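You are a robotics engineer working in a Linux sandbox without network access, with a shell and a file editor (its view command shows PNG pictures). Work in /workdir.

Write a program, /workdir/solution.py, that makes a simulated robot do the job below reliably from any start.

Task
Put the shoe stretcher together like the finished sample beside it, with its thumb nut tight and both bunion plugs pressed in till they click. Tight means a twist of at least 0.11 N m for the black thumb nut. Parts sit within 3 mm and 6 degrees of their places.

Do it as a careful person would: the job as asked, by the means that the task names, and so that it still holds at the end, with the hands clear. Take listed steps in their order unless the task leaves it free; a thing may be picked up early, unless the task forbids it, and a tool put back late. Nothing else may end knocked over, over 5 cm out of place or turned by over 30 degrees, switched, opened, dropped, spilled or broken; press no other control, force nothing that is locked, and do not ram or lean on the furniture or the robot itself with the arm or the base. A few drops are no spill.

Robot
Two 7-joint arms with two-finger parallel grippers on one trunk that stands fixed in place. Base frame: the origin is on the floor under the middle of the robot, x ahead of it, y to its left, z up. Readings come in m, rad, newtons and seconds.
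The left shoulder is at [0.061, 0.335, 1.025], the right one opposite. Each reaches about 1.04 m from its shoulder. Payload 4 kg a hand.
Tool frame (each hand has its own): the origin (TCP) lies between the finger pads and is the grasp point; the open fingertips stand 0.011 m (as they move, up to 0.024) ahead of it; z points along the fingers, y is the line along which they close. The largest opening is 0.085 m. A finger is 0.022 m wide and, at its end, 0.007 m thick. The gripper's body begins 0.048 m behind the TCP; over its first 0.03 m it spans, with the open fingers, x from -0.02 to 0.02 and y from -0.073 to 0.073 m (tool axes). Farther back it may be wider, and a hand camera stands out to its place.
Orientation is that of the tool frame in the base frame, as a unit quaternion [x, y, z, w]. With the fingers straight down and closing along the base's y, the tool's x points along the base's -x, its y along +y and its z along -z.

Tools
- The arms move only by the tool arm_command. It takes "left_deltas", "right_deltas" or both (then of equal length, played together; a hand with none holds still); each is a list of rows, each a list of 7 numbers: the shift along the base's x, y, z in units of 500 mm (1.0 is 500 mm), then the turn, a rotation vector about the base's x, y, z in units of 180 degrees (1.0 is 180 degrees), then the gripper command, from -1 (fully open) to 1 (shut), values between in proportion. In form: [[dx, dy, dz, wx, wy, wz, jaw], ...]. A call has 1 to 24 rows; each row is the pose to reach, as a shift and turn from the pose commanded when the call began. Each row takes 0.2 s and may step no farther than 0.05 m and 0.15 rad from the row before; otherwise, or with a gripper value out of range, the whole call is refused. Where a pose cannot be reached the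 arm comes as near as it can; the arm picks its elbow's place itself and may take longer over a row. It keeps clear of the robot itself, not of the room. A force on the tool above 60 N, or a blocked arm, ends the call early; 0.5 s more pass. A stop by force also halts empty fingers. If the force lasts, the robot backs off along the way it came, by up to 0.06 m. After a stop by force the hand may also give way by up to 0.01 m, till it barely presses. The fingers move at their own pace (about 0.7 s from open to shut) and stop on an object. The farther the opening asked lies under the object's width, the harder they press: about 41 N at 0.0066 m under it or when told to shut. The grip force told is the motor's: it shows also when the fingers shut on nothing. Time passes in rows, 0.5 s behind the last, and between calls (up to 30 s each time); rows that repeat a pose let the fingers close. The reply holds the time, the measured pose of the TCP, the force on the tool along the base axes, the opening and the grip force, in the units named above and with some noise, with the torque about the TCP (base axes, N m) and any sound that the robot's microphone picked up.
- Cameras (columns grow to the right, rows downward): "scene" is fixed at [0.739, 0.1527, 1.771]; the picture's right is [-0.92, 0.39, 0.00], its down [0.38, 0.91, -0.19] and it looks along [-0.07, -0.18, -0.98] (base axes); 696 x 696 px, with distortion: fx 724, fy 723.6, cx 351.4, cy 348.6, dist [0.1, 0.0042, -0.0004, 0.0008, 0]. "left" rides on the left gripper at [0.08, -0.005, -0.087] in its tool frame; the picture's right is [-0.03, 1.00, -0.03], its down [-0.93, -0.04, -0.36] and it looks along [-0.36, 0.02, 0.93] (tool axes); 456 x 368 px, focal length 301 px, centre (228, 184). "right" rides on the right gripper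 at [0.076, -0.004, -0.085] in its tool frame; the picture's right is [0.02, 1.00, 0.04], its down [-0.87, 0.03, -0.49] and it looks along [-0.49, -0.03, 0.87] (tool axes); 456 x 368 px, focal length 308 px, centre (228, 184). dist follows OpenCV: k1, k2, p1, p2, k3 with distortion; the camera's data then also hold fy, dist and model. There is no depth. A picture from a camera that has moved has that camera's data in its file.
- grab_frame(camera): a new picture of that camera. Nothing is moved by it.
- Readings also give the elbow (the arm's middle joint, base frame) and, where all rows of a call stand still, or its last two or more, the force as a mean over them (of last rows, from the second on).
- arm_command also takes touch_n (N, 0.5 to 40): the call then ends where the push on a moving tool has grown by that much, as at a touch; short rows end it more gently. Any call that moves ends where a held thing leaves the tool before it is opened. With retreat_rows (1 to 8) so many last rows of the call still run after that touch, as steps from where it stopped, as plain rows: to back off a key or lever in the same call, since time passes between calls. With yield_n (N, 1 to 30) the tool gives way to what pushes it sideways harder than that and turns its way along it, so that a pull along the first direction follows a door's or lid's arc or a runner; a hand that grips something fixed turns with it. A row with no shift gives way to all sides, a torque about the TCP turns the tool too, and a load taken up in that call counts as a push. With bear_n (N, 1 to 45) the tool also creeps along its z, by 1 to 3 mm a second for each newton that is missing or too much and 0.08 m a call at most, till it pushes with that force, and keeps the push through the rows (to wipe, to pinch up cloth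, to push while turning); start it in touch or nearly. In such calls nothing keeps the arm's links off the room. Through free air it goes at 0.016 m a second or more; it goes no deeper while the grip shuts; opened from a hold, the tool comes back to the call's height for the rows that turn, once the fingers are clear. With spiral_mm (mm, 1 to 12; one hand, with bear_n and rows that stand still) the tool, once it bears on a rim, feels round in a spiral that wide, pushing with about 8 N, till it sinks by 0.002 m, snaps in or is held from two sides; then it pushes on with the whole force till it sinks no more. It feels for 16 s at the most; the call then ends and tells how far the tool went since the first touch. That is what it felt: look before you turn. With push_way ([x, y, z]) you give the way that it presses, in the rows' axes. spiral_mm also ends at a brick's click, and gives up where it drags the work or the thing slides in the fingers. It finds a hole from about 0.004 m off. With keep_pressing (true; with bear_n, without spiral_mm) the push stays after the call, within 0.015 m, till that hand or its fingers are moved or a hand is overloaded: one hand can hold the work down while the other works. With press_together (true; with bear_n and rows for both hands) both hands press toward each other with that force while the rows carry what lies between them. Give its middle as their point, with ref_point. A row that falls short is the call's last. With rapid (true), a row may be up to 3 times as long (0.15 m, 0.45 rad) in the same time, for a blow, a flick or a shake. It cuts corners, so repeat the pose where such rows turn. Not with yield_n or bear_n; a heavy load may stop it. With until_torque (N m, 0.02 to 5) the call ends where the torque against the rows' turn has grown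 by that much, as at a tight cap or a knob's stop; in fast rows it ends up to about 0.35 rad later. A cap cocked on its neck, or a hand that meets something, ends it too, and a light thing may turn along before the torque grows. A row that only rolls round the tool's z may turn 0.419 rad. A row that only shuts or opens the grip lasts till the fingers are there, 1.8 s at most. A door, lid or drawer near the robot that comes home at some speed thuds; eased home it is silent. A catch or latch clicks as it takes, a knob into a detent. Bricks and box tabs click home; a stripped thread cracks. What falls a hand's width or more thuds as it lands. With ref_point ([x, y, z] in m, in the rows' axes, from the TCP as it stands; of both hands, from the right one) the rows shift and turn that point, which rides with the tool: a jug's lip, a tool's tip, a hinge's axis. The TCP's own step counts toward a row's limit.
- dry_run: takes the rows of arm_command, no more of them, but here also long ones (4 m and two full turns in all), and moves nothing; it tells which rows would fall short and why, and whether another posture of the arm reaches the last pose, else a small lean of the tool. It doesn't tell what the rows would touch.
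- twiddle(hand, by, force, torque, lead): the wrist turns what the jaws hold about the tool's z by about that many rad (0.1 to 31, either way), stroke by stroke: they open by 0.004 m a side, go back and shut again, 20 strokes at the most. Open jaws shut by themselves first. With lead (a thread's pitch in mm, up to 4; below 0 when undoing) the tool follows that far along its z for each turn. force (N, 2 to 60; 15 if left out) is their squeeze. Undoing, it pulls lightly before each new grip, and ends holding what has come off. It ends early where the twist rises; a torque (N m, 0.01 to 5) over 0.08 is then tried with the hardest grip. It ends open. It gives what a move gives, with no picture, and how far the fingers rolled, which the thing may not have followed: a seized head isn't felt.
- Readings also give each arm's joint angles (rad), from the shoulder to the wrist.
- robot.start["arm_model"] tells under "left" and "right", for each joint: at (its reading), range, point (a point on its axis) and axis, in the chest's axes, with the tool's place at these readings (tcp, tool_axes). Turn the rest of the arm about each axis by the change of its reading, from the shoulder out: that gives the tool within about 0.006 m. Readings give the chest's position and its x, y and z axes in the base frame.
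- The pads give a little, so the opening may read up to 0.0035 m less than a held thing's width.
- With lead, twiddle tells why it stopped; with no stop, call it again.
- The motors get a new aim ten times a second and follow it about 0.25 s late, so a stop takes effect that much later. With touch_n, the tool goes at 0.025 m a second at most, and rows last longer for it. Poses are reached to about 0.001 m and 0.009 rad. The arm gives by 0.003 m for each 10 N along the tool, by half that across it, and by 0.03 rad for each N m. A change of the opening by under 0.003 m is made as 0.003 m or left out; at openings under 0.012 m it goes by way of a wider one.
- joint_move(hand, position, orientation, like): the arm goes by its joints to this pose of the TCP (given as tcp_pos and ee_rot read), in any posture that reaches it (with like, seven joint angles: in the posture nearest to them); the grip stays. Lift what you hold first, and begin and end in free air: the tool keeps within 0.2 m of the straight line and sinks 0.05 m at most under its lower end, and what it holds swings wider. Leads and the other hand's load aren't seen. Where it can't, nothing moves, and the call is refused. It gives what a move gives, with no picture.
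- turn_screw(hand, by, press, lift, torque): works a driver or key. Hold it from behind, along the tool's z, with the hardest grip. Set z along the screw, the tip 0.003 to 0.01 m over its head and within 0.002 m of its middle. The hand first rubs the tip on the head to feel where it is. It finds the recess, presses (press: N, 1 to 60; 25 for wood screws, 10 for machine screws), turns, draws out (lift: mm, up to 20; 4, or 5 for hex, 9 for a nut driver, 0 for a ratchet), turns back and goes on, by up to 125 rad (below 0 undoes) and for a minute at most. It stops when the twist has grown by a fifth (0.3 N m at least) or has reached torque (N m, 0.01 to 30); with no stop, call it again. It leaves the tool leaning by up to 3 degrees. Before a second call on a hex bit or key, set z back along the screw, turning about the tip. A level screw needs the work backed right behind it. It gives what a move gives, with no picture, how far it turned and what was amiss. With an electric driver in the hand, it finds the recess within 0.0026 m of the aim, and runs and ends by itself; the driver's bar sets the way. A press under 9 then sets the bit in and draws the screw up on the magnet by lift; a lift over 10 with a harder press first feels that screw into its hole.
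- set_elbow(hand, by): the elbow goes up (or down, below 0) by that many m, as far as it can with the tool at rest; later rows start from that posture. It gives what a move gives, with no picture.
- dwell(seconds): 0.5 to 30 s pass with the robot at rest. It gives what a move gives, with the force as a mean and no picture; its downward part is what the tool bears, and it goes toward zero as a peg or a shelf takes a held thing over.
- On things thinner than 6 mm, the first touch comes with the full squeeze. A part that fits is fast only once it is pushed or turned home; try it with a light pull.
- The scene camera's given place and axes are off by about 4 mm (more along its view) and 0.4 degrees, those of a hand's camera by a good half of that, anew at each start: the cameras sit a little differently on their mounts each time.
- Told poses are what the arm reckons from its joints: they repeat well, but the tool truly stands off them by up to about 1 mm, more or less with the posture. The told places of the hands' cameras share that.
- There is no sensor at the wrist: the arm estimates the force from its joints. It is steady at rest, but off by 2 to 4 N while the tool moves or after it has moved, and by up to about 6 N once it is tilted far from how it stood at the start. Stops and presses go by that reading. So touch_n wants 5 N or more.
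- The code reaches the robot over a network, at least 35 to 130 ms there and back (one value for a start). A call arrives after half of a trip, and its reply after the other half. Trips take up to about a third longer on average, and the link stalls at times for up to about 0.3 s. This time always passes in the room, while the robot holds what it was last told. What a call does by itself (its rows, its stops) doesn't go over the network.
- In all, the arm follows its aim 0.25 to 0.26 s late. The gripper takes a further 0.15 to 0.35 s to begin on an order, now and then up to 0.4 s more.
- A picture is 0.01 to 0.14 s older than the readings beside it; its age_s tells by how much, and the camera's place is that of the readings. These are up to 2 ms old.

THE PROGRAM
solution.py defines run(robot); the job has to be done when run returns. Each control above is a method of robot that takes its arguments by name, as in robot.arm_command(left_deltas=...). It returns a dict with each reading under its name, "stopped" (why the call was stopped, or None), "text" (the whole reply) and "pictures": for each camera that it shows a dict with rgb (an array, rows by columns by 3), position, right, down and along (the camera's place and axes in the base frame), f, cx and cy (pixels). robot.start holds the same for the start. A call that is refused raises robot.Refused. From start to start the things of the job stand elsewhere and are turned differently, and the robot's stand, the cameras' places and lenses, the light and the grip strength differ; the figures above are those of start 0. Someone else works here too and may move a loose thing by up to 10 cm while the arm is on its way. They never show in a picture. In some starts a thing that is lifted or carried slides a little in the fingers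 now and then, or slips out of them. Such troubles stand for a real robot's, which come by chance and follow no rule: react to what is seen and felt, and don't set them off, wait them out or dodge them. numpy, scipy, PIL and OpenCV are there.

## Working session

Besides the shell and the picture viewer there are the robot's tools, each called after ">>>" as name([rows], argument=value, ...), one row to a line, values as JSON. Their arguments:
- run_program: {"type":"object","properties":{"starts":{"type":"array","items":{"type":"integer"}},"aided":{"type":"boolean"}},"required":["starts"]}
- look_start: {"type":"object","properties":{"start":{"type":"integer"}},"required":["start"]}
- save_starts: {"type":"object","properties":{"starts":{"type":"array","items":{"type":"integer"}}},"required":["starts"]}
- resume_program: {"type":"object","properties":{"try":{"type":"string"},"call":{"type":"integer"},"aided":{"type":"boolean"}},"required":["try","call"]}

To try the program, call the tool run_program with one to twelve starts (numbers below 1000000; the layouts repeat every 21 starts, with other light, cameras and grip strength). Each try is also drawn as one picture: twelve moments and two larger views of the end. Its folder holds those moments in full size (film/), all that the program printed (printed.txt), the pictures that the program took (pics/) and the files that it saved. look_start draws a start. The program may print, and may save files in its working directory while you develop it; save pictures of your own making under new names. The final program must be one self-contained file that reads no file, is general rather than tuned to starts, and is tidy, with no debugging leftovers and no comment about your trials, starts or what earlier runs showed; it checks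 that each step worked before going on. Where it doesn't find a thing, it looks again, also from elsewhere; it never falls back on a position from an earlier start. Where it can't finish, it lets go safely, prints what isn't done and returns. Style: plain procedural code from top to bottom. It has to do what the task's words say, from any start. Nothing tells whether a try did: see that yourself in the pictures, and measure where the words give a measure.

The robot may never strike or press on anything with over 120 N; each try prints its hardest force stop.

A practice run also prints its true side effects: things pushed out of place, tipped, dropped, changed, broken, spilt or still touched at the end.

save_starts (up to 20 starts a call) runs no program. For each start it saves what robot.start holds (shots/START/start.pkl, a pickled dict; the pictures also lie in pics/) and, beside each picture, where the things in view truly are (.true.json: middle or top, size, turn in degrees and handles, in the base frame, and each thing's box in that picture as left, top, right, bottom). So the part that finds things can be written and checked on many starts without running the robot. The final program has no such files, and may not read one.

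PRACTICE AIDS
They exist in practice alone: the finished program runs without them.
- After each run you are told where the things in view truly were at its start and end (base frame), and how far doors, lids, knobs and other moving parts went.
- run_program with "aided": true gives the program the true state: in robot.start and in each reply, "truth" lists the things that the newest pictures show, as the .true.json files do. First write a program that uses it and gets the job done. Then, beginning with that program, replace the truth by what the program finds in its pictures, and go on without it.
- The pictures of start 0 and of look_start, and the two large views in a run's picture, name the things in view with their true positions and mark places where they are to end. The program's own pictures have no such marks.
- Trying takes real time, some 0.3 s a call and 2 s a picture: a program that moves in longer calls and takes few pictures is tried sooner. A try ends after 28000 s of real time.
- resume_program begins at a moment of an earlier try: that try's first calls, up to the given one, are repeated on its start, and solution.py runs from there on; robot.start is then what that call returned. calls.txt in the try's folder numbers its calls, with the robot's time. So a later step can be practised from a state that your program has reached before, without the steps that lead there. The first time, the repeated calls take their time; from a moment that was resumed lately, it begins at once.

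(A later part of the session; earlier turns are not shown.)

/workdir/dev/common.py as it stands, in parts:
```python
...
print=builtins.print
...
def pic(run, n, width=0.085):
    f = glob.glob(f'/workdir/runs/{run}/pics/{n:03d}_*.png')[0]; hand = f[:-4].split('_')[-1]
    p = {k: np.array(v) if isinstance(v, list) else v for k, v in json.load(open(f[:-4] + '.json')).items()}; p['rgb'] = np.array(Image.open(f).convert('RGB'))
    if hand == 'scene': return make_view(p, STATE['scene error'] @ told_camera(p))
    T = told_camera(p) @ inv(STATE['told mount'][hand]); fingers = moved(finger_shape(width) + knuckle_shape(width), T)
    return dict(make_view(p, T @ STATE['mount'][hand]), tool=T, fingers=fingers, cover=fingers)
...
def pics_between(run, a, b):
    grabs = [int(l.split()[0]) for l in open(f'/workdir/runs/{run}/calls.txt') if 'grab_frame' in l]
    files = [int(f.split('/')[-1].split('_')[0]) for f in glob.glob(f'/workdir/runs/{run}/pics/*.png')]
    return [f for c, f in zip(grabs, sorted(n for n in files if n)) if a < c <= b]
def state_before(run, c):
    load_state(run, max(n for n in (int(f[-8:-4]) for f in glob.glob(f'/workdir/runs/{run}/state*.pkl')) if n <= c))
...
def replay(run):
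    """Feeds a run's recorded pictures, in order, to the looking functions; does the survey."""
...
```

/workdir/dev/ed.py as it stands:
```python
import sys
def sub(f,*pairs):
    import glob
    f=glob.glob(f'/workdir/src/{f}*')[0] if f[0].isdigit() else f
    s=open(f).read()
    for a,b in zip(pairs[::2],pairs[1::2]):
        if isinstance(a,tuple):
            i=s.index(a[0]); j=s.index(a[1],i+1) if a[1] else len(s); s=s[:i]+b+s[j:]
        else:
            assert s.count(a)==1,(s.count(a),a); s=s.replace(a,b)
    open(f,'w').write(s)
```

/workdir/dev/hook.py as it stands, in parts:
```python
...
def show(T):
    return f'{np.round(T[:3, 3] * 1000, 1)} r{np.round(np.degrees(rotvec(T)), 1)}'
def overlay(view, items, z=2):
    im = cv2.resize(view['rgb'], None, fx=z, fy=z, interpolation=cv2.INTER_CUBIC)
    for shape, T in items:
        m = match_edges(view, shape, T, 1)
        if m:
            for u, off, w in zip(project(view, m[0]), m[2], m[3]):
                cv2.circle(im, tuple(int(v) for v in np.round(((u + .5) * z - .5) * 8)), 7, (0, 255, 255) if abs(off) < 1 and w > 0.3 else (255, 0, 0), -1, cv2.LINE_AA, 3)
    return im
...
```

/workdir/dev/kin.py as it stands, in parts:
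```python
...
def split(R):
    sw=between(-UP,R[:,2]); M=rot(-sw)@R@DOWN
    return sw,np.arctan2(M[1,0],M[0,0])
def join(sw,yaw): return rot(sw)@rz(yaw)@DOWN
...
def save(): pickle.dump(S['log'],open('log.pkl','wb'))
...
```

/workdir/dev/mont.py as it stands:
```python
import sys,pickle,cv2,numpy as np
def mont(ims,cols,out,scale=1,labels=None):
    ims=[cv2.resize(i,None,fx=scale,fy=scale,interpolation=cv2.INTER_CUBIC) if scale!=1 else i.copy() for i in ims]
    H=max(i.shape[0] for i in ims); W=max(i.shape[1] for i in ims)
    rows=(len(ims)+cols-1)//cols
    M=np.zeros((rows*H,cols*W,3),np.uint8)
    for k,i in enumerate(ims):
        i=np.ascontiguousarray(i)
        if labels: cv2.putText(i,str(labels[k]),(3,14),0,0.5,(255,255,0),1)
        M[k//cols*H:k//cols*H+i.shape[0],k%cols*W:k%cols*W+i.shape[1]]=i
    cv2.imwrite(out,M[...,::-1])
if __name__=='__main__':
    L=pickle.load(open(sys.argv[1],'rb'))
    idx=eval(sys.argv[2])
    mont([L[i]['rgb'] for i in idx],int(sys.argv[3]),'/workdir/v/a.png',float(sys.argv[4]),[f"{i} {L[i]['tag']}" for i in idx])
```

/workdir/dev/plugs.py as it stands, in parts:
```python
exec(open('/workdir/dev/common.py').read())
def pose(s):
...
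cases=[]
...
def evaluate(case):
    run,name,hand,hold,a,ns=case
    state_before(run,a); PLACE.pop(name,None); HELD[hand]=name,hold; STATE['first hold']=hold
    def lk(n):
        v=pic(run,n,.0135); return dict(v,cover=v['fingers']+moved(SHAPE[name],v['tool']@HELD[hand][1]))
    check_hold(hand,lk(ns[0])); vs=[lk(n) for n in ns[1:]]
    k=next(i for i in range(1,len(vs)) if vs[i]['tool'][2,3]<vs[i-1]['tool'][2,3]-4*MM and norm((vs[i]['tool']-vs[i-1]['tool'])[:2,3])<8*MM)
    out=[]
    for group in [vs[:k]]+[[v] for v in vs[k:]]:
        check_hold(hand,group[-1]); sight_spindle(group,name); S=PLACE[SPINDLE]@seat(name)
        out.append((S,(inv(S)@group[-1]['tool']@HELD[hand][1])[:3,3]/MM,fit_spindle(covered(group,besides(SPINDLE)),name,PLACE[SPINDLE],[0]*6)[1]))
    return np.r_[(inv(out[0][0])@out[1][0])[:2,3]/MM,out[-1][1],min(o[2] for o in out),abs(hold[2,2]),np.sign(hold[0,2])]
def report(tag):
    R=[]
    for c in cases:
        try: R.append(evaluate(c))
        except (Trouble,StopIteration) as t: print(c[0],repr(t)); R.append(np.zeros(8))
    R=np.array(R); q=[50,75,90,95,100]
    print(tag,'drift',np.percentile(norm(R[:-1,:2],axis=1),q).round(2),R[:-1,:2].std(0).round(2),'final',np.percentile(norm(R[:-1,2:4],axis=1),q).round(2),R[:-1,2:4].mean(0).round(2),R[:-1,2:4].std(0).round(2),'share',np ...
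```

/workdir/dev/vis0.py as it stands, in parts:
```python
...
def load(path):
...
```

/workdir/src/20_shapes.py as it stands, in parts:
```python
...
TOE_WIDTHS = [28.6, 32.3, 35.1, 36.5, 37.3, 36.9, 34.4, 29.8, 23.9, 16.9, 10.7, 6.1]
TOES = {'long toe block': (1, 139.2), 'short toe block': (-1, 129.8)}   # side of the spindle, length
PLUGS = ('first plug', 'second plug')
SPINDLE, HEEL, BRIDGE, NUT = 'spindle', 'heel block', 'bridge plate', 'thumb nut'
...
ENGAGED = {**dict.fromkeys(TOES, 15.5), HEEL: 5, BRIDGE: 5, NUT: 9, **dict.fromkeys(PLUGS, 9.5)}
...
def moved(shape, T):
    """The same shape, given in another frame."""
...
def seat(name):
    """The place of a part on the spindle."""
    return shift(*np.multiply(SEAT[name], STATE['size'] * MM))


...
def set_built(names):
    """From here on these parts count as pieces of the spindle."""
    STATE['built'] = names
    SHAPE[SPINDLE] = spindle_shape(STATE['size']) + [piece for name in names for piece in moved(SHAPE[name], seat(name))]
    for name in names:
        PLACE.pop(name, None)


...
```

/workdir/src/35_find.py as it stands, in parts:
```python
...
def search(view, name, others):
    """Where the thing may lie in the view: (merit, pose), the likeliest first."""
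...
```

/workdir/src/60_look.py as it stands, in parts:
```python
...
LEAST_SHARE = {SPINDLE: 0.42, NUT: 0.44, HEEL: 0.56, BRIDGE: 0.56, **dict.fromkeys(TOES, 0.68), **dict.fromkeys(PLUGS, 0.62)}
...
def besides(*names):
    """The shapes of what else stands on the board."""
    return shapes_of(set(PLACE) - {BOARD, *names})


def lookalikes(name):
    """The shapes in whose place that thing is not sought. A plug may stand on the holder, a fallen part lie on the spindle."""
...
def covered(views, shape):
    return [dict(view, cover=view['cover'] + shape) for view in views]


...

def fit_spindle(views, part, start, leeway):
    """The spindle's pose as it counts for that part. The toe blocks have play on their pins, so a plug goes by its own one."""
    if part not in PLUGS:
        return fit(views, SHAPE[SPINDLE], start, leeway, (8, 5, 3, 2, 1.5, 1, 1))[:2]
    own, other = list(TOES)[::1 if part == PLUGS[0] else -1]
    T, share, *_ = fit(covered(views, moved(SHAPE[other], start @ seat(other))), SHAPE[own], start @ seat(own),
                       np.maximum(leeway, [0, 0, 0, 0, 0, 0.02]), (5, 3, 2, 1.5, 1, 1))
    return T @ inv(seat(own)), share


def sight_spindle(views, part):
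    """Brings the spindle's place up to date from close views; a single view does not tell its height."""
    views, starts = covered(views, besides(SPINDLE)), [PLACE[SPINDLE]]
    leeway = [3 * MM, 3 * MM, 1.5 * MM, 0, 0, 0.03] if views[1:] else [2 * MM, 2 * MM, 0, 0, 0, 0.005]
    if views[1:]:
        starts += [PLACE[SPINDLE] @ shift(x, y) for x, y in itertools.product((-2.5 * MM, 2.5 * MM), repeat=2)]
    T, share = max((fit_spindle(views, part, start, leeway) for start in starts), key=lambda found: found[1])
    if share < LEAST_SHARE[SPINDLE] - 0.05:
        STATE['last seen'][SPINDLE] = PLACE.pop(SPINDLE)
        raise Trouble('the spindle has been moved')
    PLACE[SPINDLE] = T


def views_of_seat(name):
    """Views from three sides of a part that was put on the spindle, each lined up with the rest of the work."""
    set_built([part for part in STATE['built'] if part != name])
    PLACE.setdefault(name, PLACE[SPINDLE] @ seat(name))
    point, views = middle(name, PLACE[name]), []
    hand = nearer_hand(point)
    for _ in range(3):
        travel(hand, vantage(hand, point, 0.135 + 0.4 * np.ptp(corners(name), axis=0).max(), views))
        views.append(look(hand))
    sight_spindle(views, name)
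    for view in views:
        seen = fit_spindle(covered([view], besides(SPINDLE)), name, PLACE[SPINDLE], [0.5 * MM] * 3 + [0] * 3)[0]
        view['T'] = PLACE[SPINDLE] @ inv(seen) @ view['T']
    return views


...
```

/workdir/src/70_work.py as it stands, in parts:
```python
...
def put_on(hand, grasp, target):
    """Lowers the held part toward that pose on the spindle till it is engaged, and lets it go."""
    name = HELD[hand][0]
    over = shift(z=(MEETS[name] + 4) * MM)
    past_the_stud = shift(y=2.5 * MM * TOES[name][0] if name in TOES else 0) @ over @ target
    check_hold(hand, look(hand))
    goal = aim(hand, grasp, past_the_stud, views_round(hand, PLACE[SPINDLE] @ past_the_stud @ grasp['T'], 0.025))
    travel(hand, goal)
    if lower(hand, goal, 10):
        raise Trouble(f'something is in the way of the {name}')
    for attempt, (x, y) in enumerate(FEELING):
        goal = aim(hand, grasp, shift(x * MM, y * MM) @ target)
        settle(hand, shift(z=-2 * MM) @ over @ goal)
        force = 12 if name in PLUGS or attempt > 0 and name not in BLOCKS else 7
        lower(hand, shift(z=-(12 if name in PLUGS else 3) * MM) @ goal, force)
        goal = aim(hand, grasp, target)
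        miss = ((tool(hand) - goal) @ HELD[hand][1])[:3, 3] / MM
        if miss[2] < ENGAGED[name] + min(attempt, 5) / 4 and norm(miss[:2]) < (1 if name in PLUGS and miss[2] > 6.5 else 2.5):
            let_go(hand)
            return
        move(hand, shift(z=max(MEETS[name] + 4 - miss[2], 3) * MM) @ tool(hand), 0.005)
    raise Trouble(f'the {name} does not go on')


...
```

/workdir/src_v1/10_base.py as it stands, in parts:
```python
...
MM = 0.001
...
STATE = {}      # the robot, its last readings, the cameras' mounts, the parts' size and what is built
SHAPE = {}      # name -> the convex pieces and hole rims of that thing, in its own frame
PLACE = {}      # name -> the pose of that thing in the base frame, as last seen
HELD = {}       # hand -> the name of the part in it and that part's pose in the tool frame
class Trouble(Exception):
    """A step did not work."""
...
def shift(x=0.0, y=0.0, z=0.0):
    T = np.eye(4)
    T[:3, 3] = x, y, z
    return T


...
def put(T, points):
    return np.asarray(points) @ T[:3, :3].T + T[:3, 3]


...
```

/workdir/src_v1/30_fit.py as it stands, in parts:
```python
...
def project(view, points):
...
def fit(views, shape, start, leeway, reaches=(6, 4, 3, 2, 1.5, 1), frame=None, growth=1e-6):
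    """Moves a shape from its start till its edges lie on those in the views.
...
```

```bash
cat /tmp/o0 /tmp/o1
```

```text
whole only drift [0.23 0.32 0.52 0.54 0.71] [0.23 0.17] final [0.58 0.95 1.26 1.36 2.1 ] [ 0.42 -0.1 ] [0.56 0.37] share [0.47 0.71] bad case [-0.15 -0.62  2.28 -1.72  7.48  0.71  0.26  1.  ]
whole, own drift [0.26 0.38 0.46 0.53 0.67] [0.22 0.2 ] final [0.58 0.94 1.28 1.36 2.09] [ 0.47 -0.11] [0.55 0.33] share [0.41 0.64] bad case [-0.39 -0.72  2.3  -1.67  7.48  0.67  0.26  1.  ]
whole in multi, own drift [0.21 0.26 0.38 0.45 0.5 ] [0.17 0.16] final [0.52 0.84 1.31 1.39 2.06] [0.49 0.02] [0.52 0.28] share [0.32 0.62] bad case [-0.35 -0.45  2.24 -1.88  7.48  0.67  0.26  1.  ]
whole in multi, own with some z drift [0.2  0.25 0.37 0.45 0.51] [0.17 0.16] final [0.5  0.77 1.2  1.25 1.86] [0.4  0.01] [0.49 0.28] share [0.33 0.62] bad case [-0.34 -0.45  2.24 -1.87  7.48  0.66  0.26  1.  ]
```

```bash
cd /workdir && cat > /tmp/t11.py <<'E'
exec(open('/workdir/dev/plugs.py').read())
R=[];ims=[]
for case in cases[int(sys.argv[1])::2]:
    run,name,hand,hold,a,ns=case
    state_before(run,a); PLACE.pop(name,None); HELD[hand]=name,hold; STATE['first hold']=hold
    def lk(n):
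        v=pic(run,n,.0135); return dict(v,cover=v['fingers']+moved(SHAPE[name],v['tool']@HELD[hand][1]))
    vs=[lk(n) for n in ns[1:]]
    k=next(i for i in range(1,len(vs)) if vs[i]['tool'][2,3]<vs[i-1]['tool'][2,3]-4*MM and norm((vs[i]['tool']-vs[i-1]['tool'])[:2,3])<8*MM)
    vs=covered(vs[:k],besides(SPINDLE)); own=list(TOES)[PLUGS.index(name)]; lee=[3*MM,3*MM,1.5*MM,0,0,.03]
    W=fit(vs,SHAPE[SPINDLE],PLACE[SPINDLE],lee,(8,5,3,2,1.5,1,1))[0]
    old=fit_spindle(vs,name,W,lee)[0]
    rest=[piece for o in STATE['built'] if o!=own for piece in moved(SHAPE[o], W @ seat(o))]; cv=covered(vs,rest)
    O=fit(cv,SHAPE[own],W@seat(own),[MM,MM,0,0,0,.02],(3,2,1.5,1,1))[0]@inv(seat(own))
    row=[]
    for S in (W,old,O):
        H,sh,_,n=fit(cv[-1:],SHAPE[own][-1:],S@seat(own),[2*MM,2*MM,0,0,0,0],(3,2,1.5,1))
        row+=list((inv(S@seat(own))@H)[:2,3]/MM)+[(S-W)[2,3]/MM]
    R.append(row+[sh,PLUGS.index(name)])
    u=project(vs[-1],put(O@seat(name),[0,0,0])); ims.append(cv2.getRectSubPix(overlay(cv[-1],[(SHAPE[own],O@seat(own))],4),(140,140),tuple(map(float,u*4))))
np.save(f'/tmp/R{sys.argv[1]}',R)
if sys.argv[1]=='0': mont(ims[-40:],10,'v/a.png',1)
E
(python3 /tmp/t11.py 0 & python3 /tmp/t11.py 1; wait); python3 -c "
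import numpy as np; np.set_printoptions(precision=2,suppress=True)
R=np.vstack([np.load('/tmp/R0.npy'),np.load('/tmp/R1.npy')]); print(len(R),np.percentile(R[:,9],[10,25,50,75]))
for p in (0,1):
    G=R[(R[:,9]>.5)&(R[:,10]==p)]; print(len(G),G.mean(0),G.std(0))"
```

```text
81 [0.   0.81 0.98 0.99]
29 [ 0.08 -0.02  0.    0.1  -0.04  0.64  0.19  0.02  0.    0.95  0.  ] [0.21 0.17 0.   0.15 0.12 0.27 0.17 0.14 0.   0.07 0.  ]
36 [-0.02 -0.18  0.    0.05 -0.01  0.33  0.06 -0.03  0.    0.95  1.  ] [0.18 0.2  0.   0.13 0.21 0.36 0.15 0.2  0.   0.07 0.  ]
```

View /workdir/v/a.png

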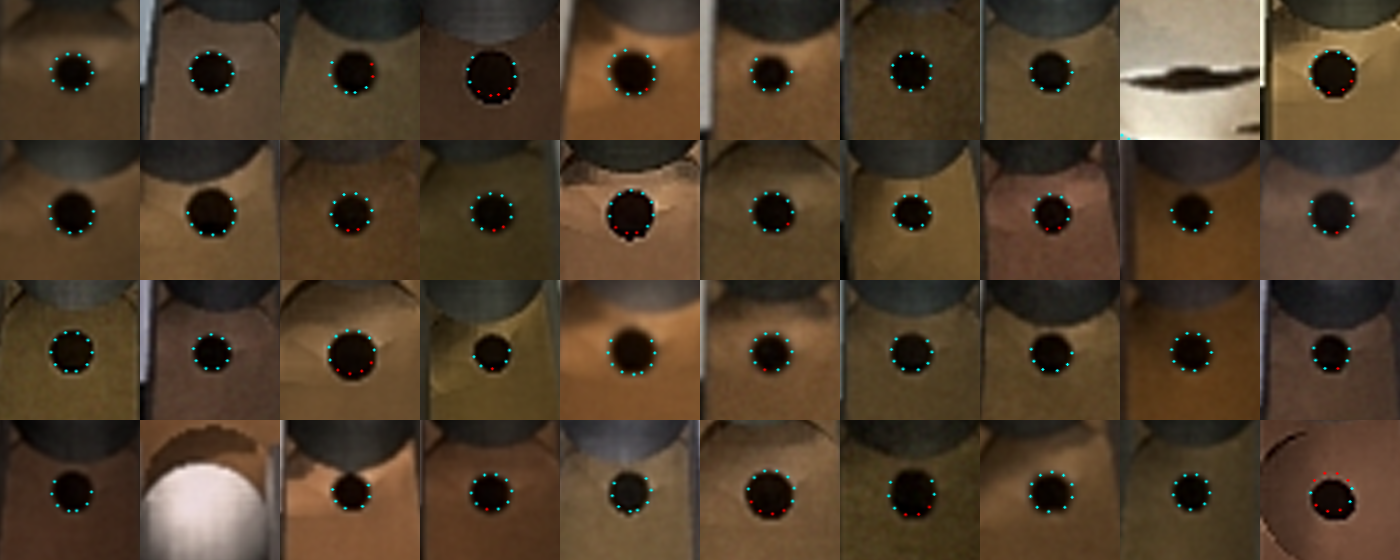

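```bash
cd /workdir && python3 - <<'E'
exec(open('dev/ed.py').read())
sub('60', ('def fit_spindle(', 'def views_of_seat'), '''def fit_spindle(views, part, start, leeway):
    """The spindle's pose as it counts for that part. The toe blocks have play on their pins, so a plug goes by its own one."""
    if part not in PLUGS:
        return fit(views, SHAPE[SPINDLE], start, leeway, (8, 5, 3, 2, 1.5, 1, 1))[:2]
    own = list(TOES)[PLUGS.index(part)]
    rest = [piece for other in STATE['built'] if other != own for piece in moved(SHAPE[other], start @ seat(other))]
    T, share, *_ = fit(covered(views, rest), SHAPE[own], start @ seat(own), leeway, (5, 3, 2, 1.5, 1, 1))
    return T @ inv(seat(own)), share


def sight_spindle(views, part):
    """Brings the spindle's place up to date from close views; a single view does not tell its height."""
    views, T = covered(views, besides(SPINDLE)), PLACE[SPINDLE]
    if views[1:]:
        starts = [T] + [T @ shift(x, y) for x, y in itertools.product((-2.5 * MM, 2.5 * MM), repeat=2)]
        T, share = max((fit_spindle(views, SPINDLE, start, [3 * MM, 3 * MM, 1.5 * MM, 0, 0, 0.03]) for start in starts),
                       key=lambda found: found[1])
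        if part in PLUGS:
            T = fit_spindle(views, part, T, [MM, MM, MM, 0, 0, 0.02])[0]
    else:
        T, share = fit_spindle(views, part, T, [2 * MM, 2 * MM, 0, 0, 0, 0.005])
    if share < LEAST_SHARE[SPINDLE] - 0.05:
        STATE['last seen'][SPINDLE] = PLACE.pop(SPINDLE)
        raise Trouble('the spindle has been moved')
    PLACE[SPINDLE] = T


''')
sub('70', "norm(miss[:2]) < (1 if name in PLUGS and miss[2] > 6.5 else 2.5):", "norm(miss[:2]) < (1 + attempt / 10 if name in PLUGS else 2.5):")
E
cat > /tmp/t9.py <<'E'
exec(open('/workdir/dev/plugs.py').read())
cases=cases[:-1][int(sys.argv[1])::2]+cases[-1:]
R=report('new'); np.save('/tmp/R'+sys.argv[1],R[:-1])
for c,r in zip(cases,R):
    if norm(r[2:4])>1: print(c[0],c[1],r.round(2))
E
(python3 /tmp/t9.py 0 > /tmp/o0 2>&1 & python3 /tmp/t9.py 1 > /tmp/o1 2>&1; wait); cat /tmp/o0 /tmp/o1
```

```text
new drift [0.17 0.23 0.27 0.41 0.54] [0.16 0.13] final [0.33 0.55 0.7  0.89 1.07] [ 0.08 -0.04] [0.41 0.17] share [0.62 0.87] bad case [-0.35 -0.49  2.23 -1.9   7.46  0.75  0.26  1.  ]
031_start300026 first plug [ 0.24  0.22  1.05 -0.19  6.34  0.93  0.33  1.  ]
037_start620008 second plug [-0.35 -0.49  2.23 -1.9   7.46  0.75  0.26  1.  ]
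new drift [0.24 0.36 0.47 0.51 0.54] [0.23 0.18] final [0.61 0.77 0.98 1.23 1.41] [0.27 0.06] [0.49 0.36] share [0.56 0.91] bad case [-0.35 -0.49  2.23 -1.9   7.46  0.75  0.26  1.  ]
030_start300009 second plug [ 0.38 -0.35 -0.5   1.11  4.02  0.97  0.26  1.  ]
030_start300014 second plug [ 0.29 -0.21 -1.23 -0.11  4.08  0.56  0.41 -1.  ]
031_start300026 second plug [ 0.15  0.02  1.38 -0.31  6.9   0.96  0.26  1.  ]
032_start300010 second plug [-0.32 -0.1   0.87  0.87 11.98  0.91  0.26  1.  ]
037_start620008 second plug [-0.35 -0.49  2.23 -1.9   7.46  0.75  0.26  1.  ]
```

```bash
cd /workdir && python3 - <<'E'
exec(open('dev/ed.py').read())
sub('70', """        if miss[2] < ENGAGED[name] + min(attempt, 5) / 4 and norm(miss[:2]) < (1 + attempt / 10 if name in PLUGS else 2.5):
""", """        slack = 2.5 if name not in PLUGS else (1.5 if miss[2] < 6.5 else 1) + attempt / 10
        if miss[2] < ENGAGED[name] + min(attempt, 5) / 4 and norm(miss[:2]) < slack:
""")
exec(open('/workdir/dev/common.py').read())
ims=[];labs=[]
for run,lo,hi in (('037_start620003',0,130),('037_start620006',0,130),('037_start620008',190,250)):
    files = sorted((int(f.split('/')[-1].split('_')[0]), f[:-4].split('_')[-1][0]) for f in glob.glob(f'/workdir/runs/{run}/pics/*.png'))
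    print(' '.join(f'{n}{c}' for n,c in files if lo<n<hi))
E
```

```text
2l 7r 8s 9s 12r 14r 16r 19s 20s 21s 22s 24r 27r 29r 32s 34r 40l 42l 48r 50r 52r 56l 58l 62r 64r 67r 69s 71r 73r 75r 78r 80r 92r 95r 97r 100r 104r 110r 113r 116r 119s 121r 123r 125r 128r
2l 5r 6s 7s 10r 12r 14r 17s 18s 19s 21l 24s 26r 29r 31r 34s 36r 40l 43l 45l 49r 52r 54r 58l 60l 64r 66r 69s 71r 73r 75r 78r 80r 82r 95r 97r 101r 103r 106r 113r 120r 122r 126r
193s 196r 198r 200r 203s 205r 208l 210l 212l 215l 220r 225l 227l 229l 231l 234r 237s 239r 241r 243r 246s 248r
```

```bash
cd /workdir && cat > /tmp/t12.py <<'E'
exec(open('/workdir/dev/common.py').read())
ims=[];labs=[]; keep=dict(calibrate=calibrate)
for run,name,ns in (('037_start620003','long toe block',[22,29,32,34]),('037_start620006','long toe block',[24,31,34,36]),('037_start620008','short toe block',[193,200,203,205,243,252])):
    globals().update(keep); replay(run)
    if '08' in run: set_built(['long toe block'])
    for n in ns:
        v=pic(run,n); r=search(v,name,lookalikes(name)); print(run,n,[(round(m,2),show(T)) for m,T in r[:2]])
        ims.append(cv2.resize(v['rgb'],(456,368))); labs.append(f'{run[-2:]} {n}')
mont(ims,4,'v/a.png',0.85,labs)
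E
python3 /tmp/t12.py
```

```text
037_start620003 22 [(np.float64(0.91), '[ 776.8 -423.3  729.5] r[-0.  -0.  58.5]'), (np.float64(0.36), '[ 737.3 -456.3  729.5] r[   0.    -0.  -116.9]')]
037_start620003 29 [(np.float64(0.37), '[ 774.7 -434.1  729.5] r[-0.  -0.  59.3]'), (np.float64(0.33), '[ 992.1 -483.8  718. ] r[  0.   -0.  113.5]')]
037_start620003 32 [(np.float64(0.93), '[ 776.8 -423.3  729.5] r[-0.  -0.  58.5]'), (np.float64(0.36), '[ 737.1 -456.4  729.5] r[   0.   -0. -117.]')]
037_start620003 34 [(np.float64(0.91), '[ 776.3 -424.5  729.5] r[-0.  -0.  57.7]'), (np.float64(0.39), '[ 981.1 -478.8  718. ] r[ -0.   -0.  109.8]')]
037_start620006 24 [(np.float64(0.77), '[ 775.6 -339.9  725.8] r[  0.    0.  160.1]'), (np.float64(0.39), '[ 814.7 -354.   725.8] r[  0.    0.  160.2]')]
037_start620006 31 [(np.float64(0.51), '[ 785.5 -342.5  725.8] r[ -0.   -0.  159.9]'), (np.float64(0.4), '[ 757.5 -331.5  725.8] r[  0.    0.  159.7]')]
037_start620006 34 [(np.float64(0.77), '[ 775.6 -339.9  725.8] r[  0.    0.  160.1]'), (np.float64(0.4), '[ 813.5 -353.6  725.8] r[  0.    0.  160.3]')]
037_start620006 36 [(np.float64(0.76), '[ 775.  -339.3  725.8] r[  0.  -0. 160.]'), (np.float64(0.34), '[ 972.  -369.1  714. ] r[ -0.   -0.  108.7]')]
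037_start620008 193 [(np.float64(0.82), '[794.8 -61.9 724.7] r[0.  0.  2.6]'), (np.float64(0.38), '[ 721.6 -178.7  724.7] r[-0.  -0.  96.1]')]
037_start620008 200 [(np.float64(0.7), '[793.6 -60.9 724.7] r[-0.  -0.   2.7]'), (np.float64(0.13), '[836.8 -62.  724.7] r[-0.  -0.   5.9]')]
037_start620008 203 [(np.float64(0.82), '[794.7 -62.  724.7] r[0.  0.  2.6]'), (np.float64(0.37), '[ 721.5 -178.   724.7] r[-0.  -0.  96.1]')]
037_start620008 205 [(np.float64(0.84), '[794.  -60.7 724.7] r[ 0.  -0.   2.8]'), (np.float64(0.2), '[839.8 -58.8 724.7] r[-0.  -0.   2.1]')]
037_start620008 243 [(np.float64(0.24), '[791.1 -65.  724.7] r[0.  0.  5.1]'), (np.float64(0.15), '[835.2 -61.  724.7] r[-0.   0.   5.6]')]
037_start620008 252 [(np.float64(0.63), '[794.8 -60.6 724.7] r[-0.  -0.   2.8]'), (np.float64(0.14), '[746.6 -78.6 724.7] r[   0.     0.  -173.1]')]
```

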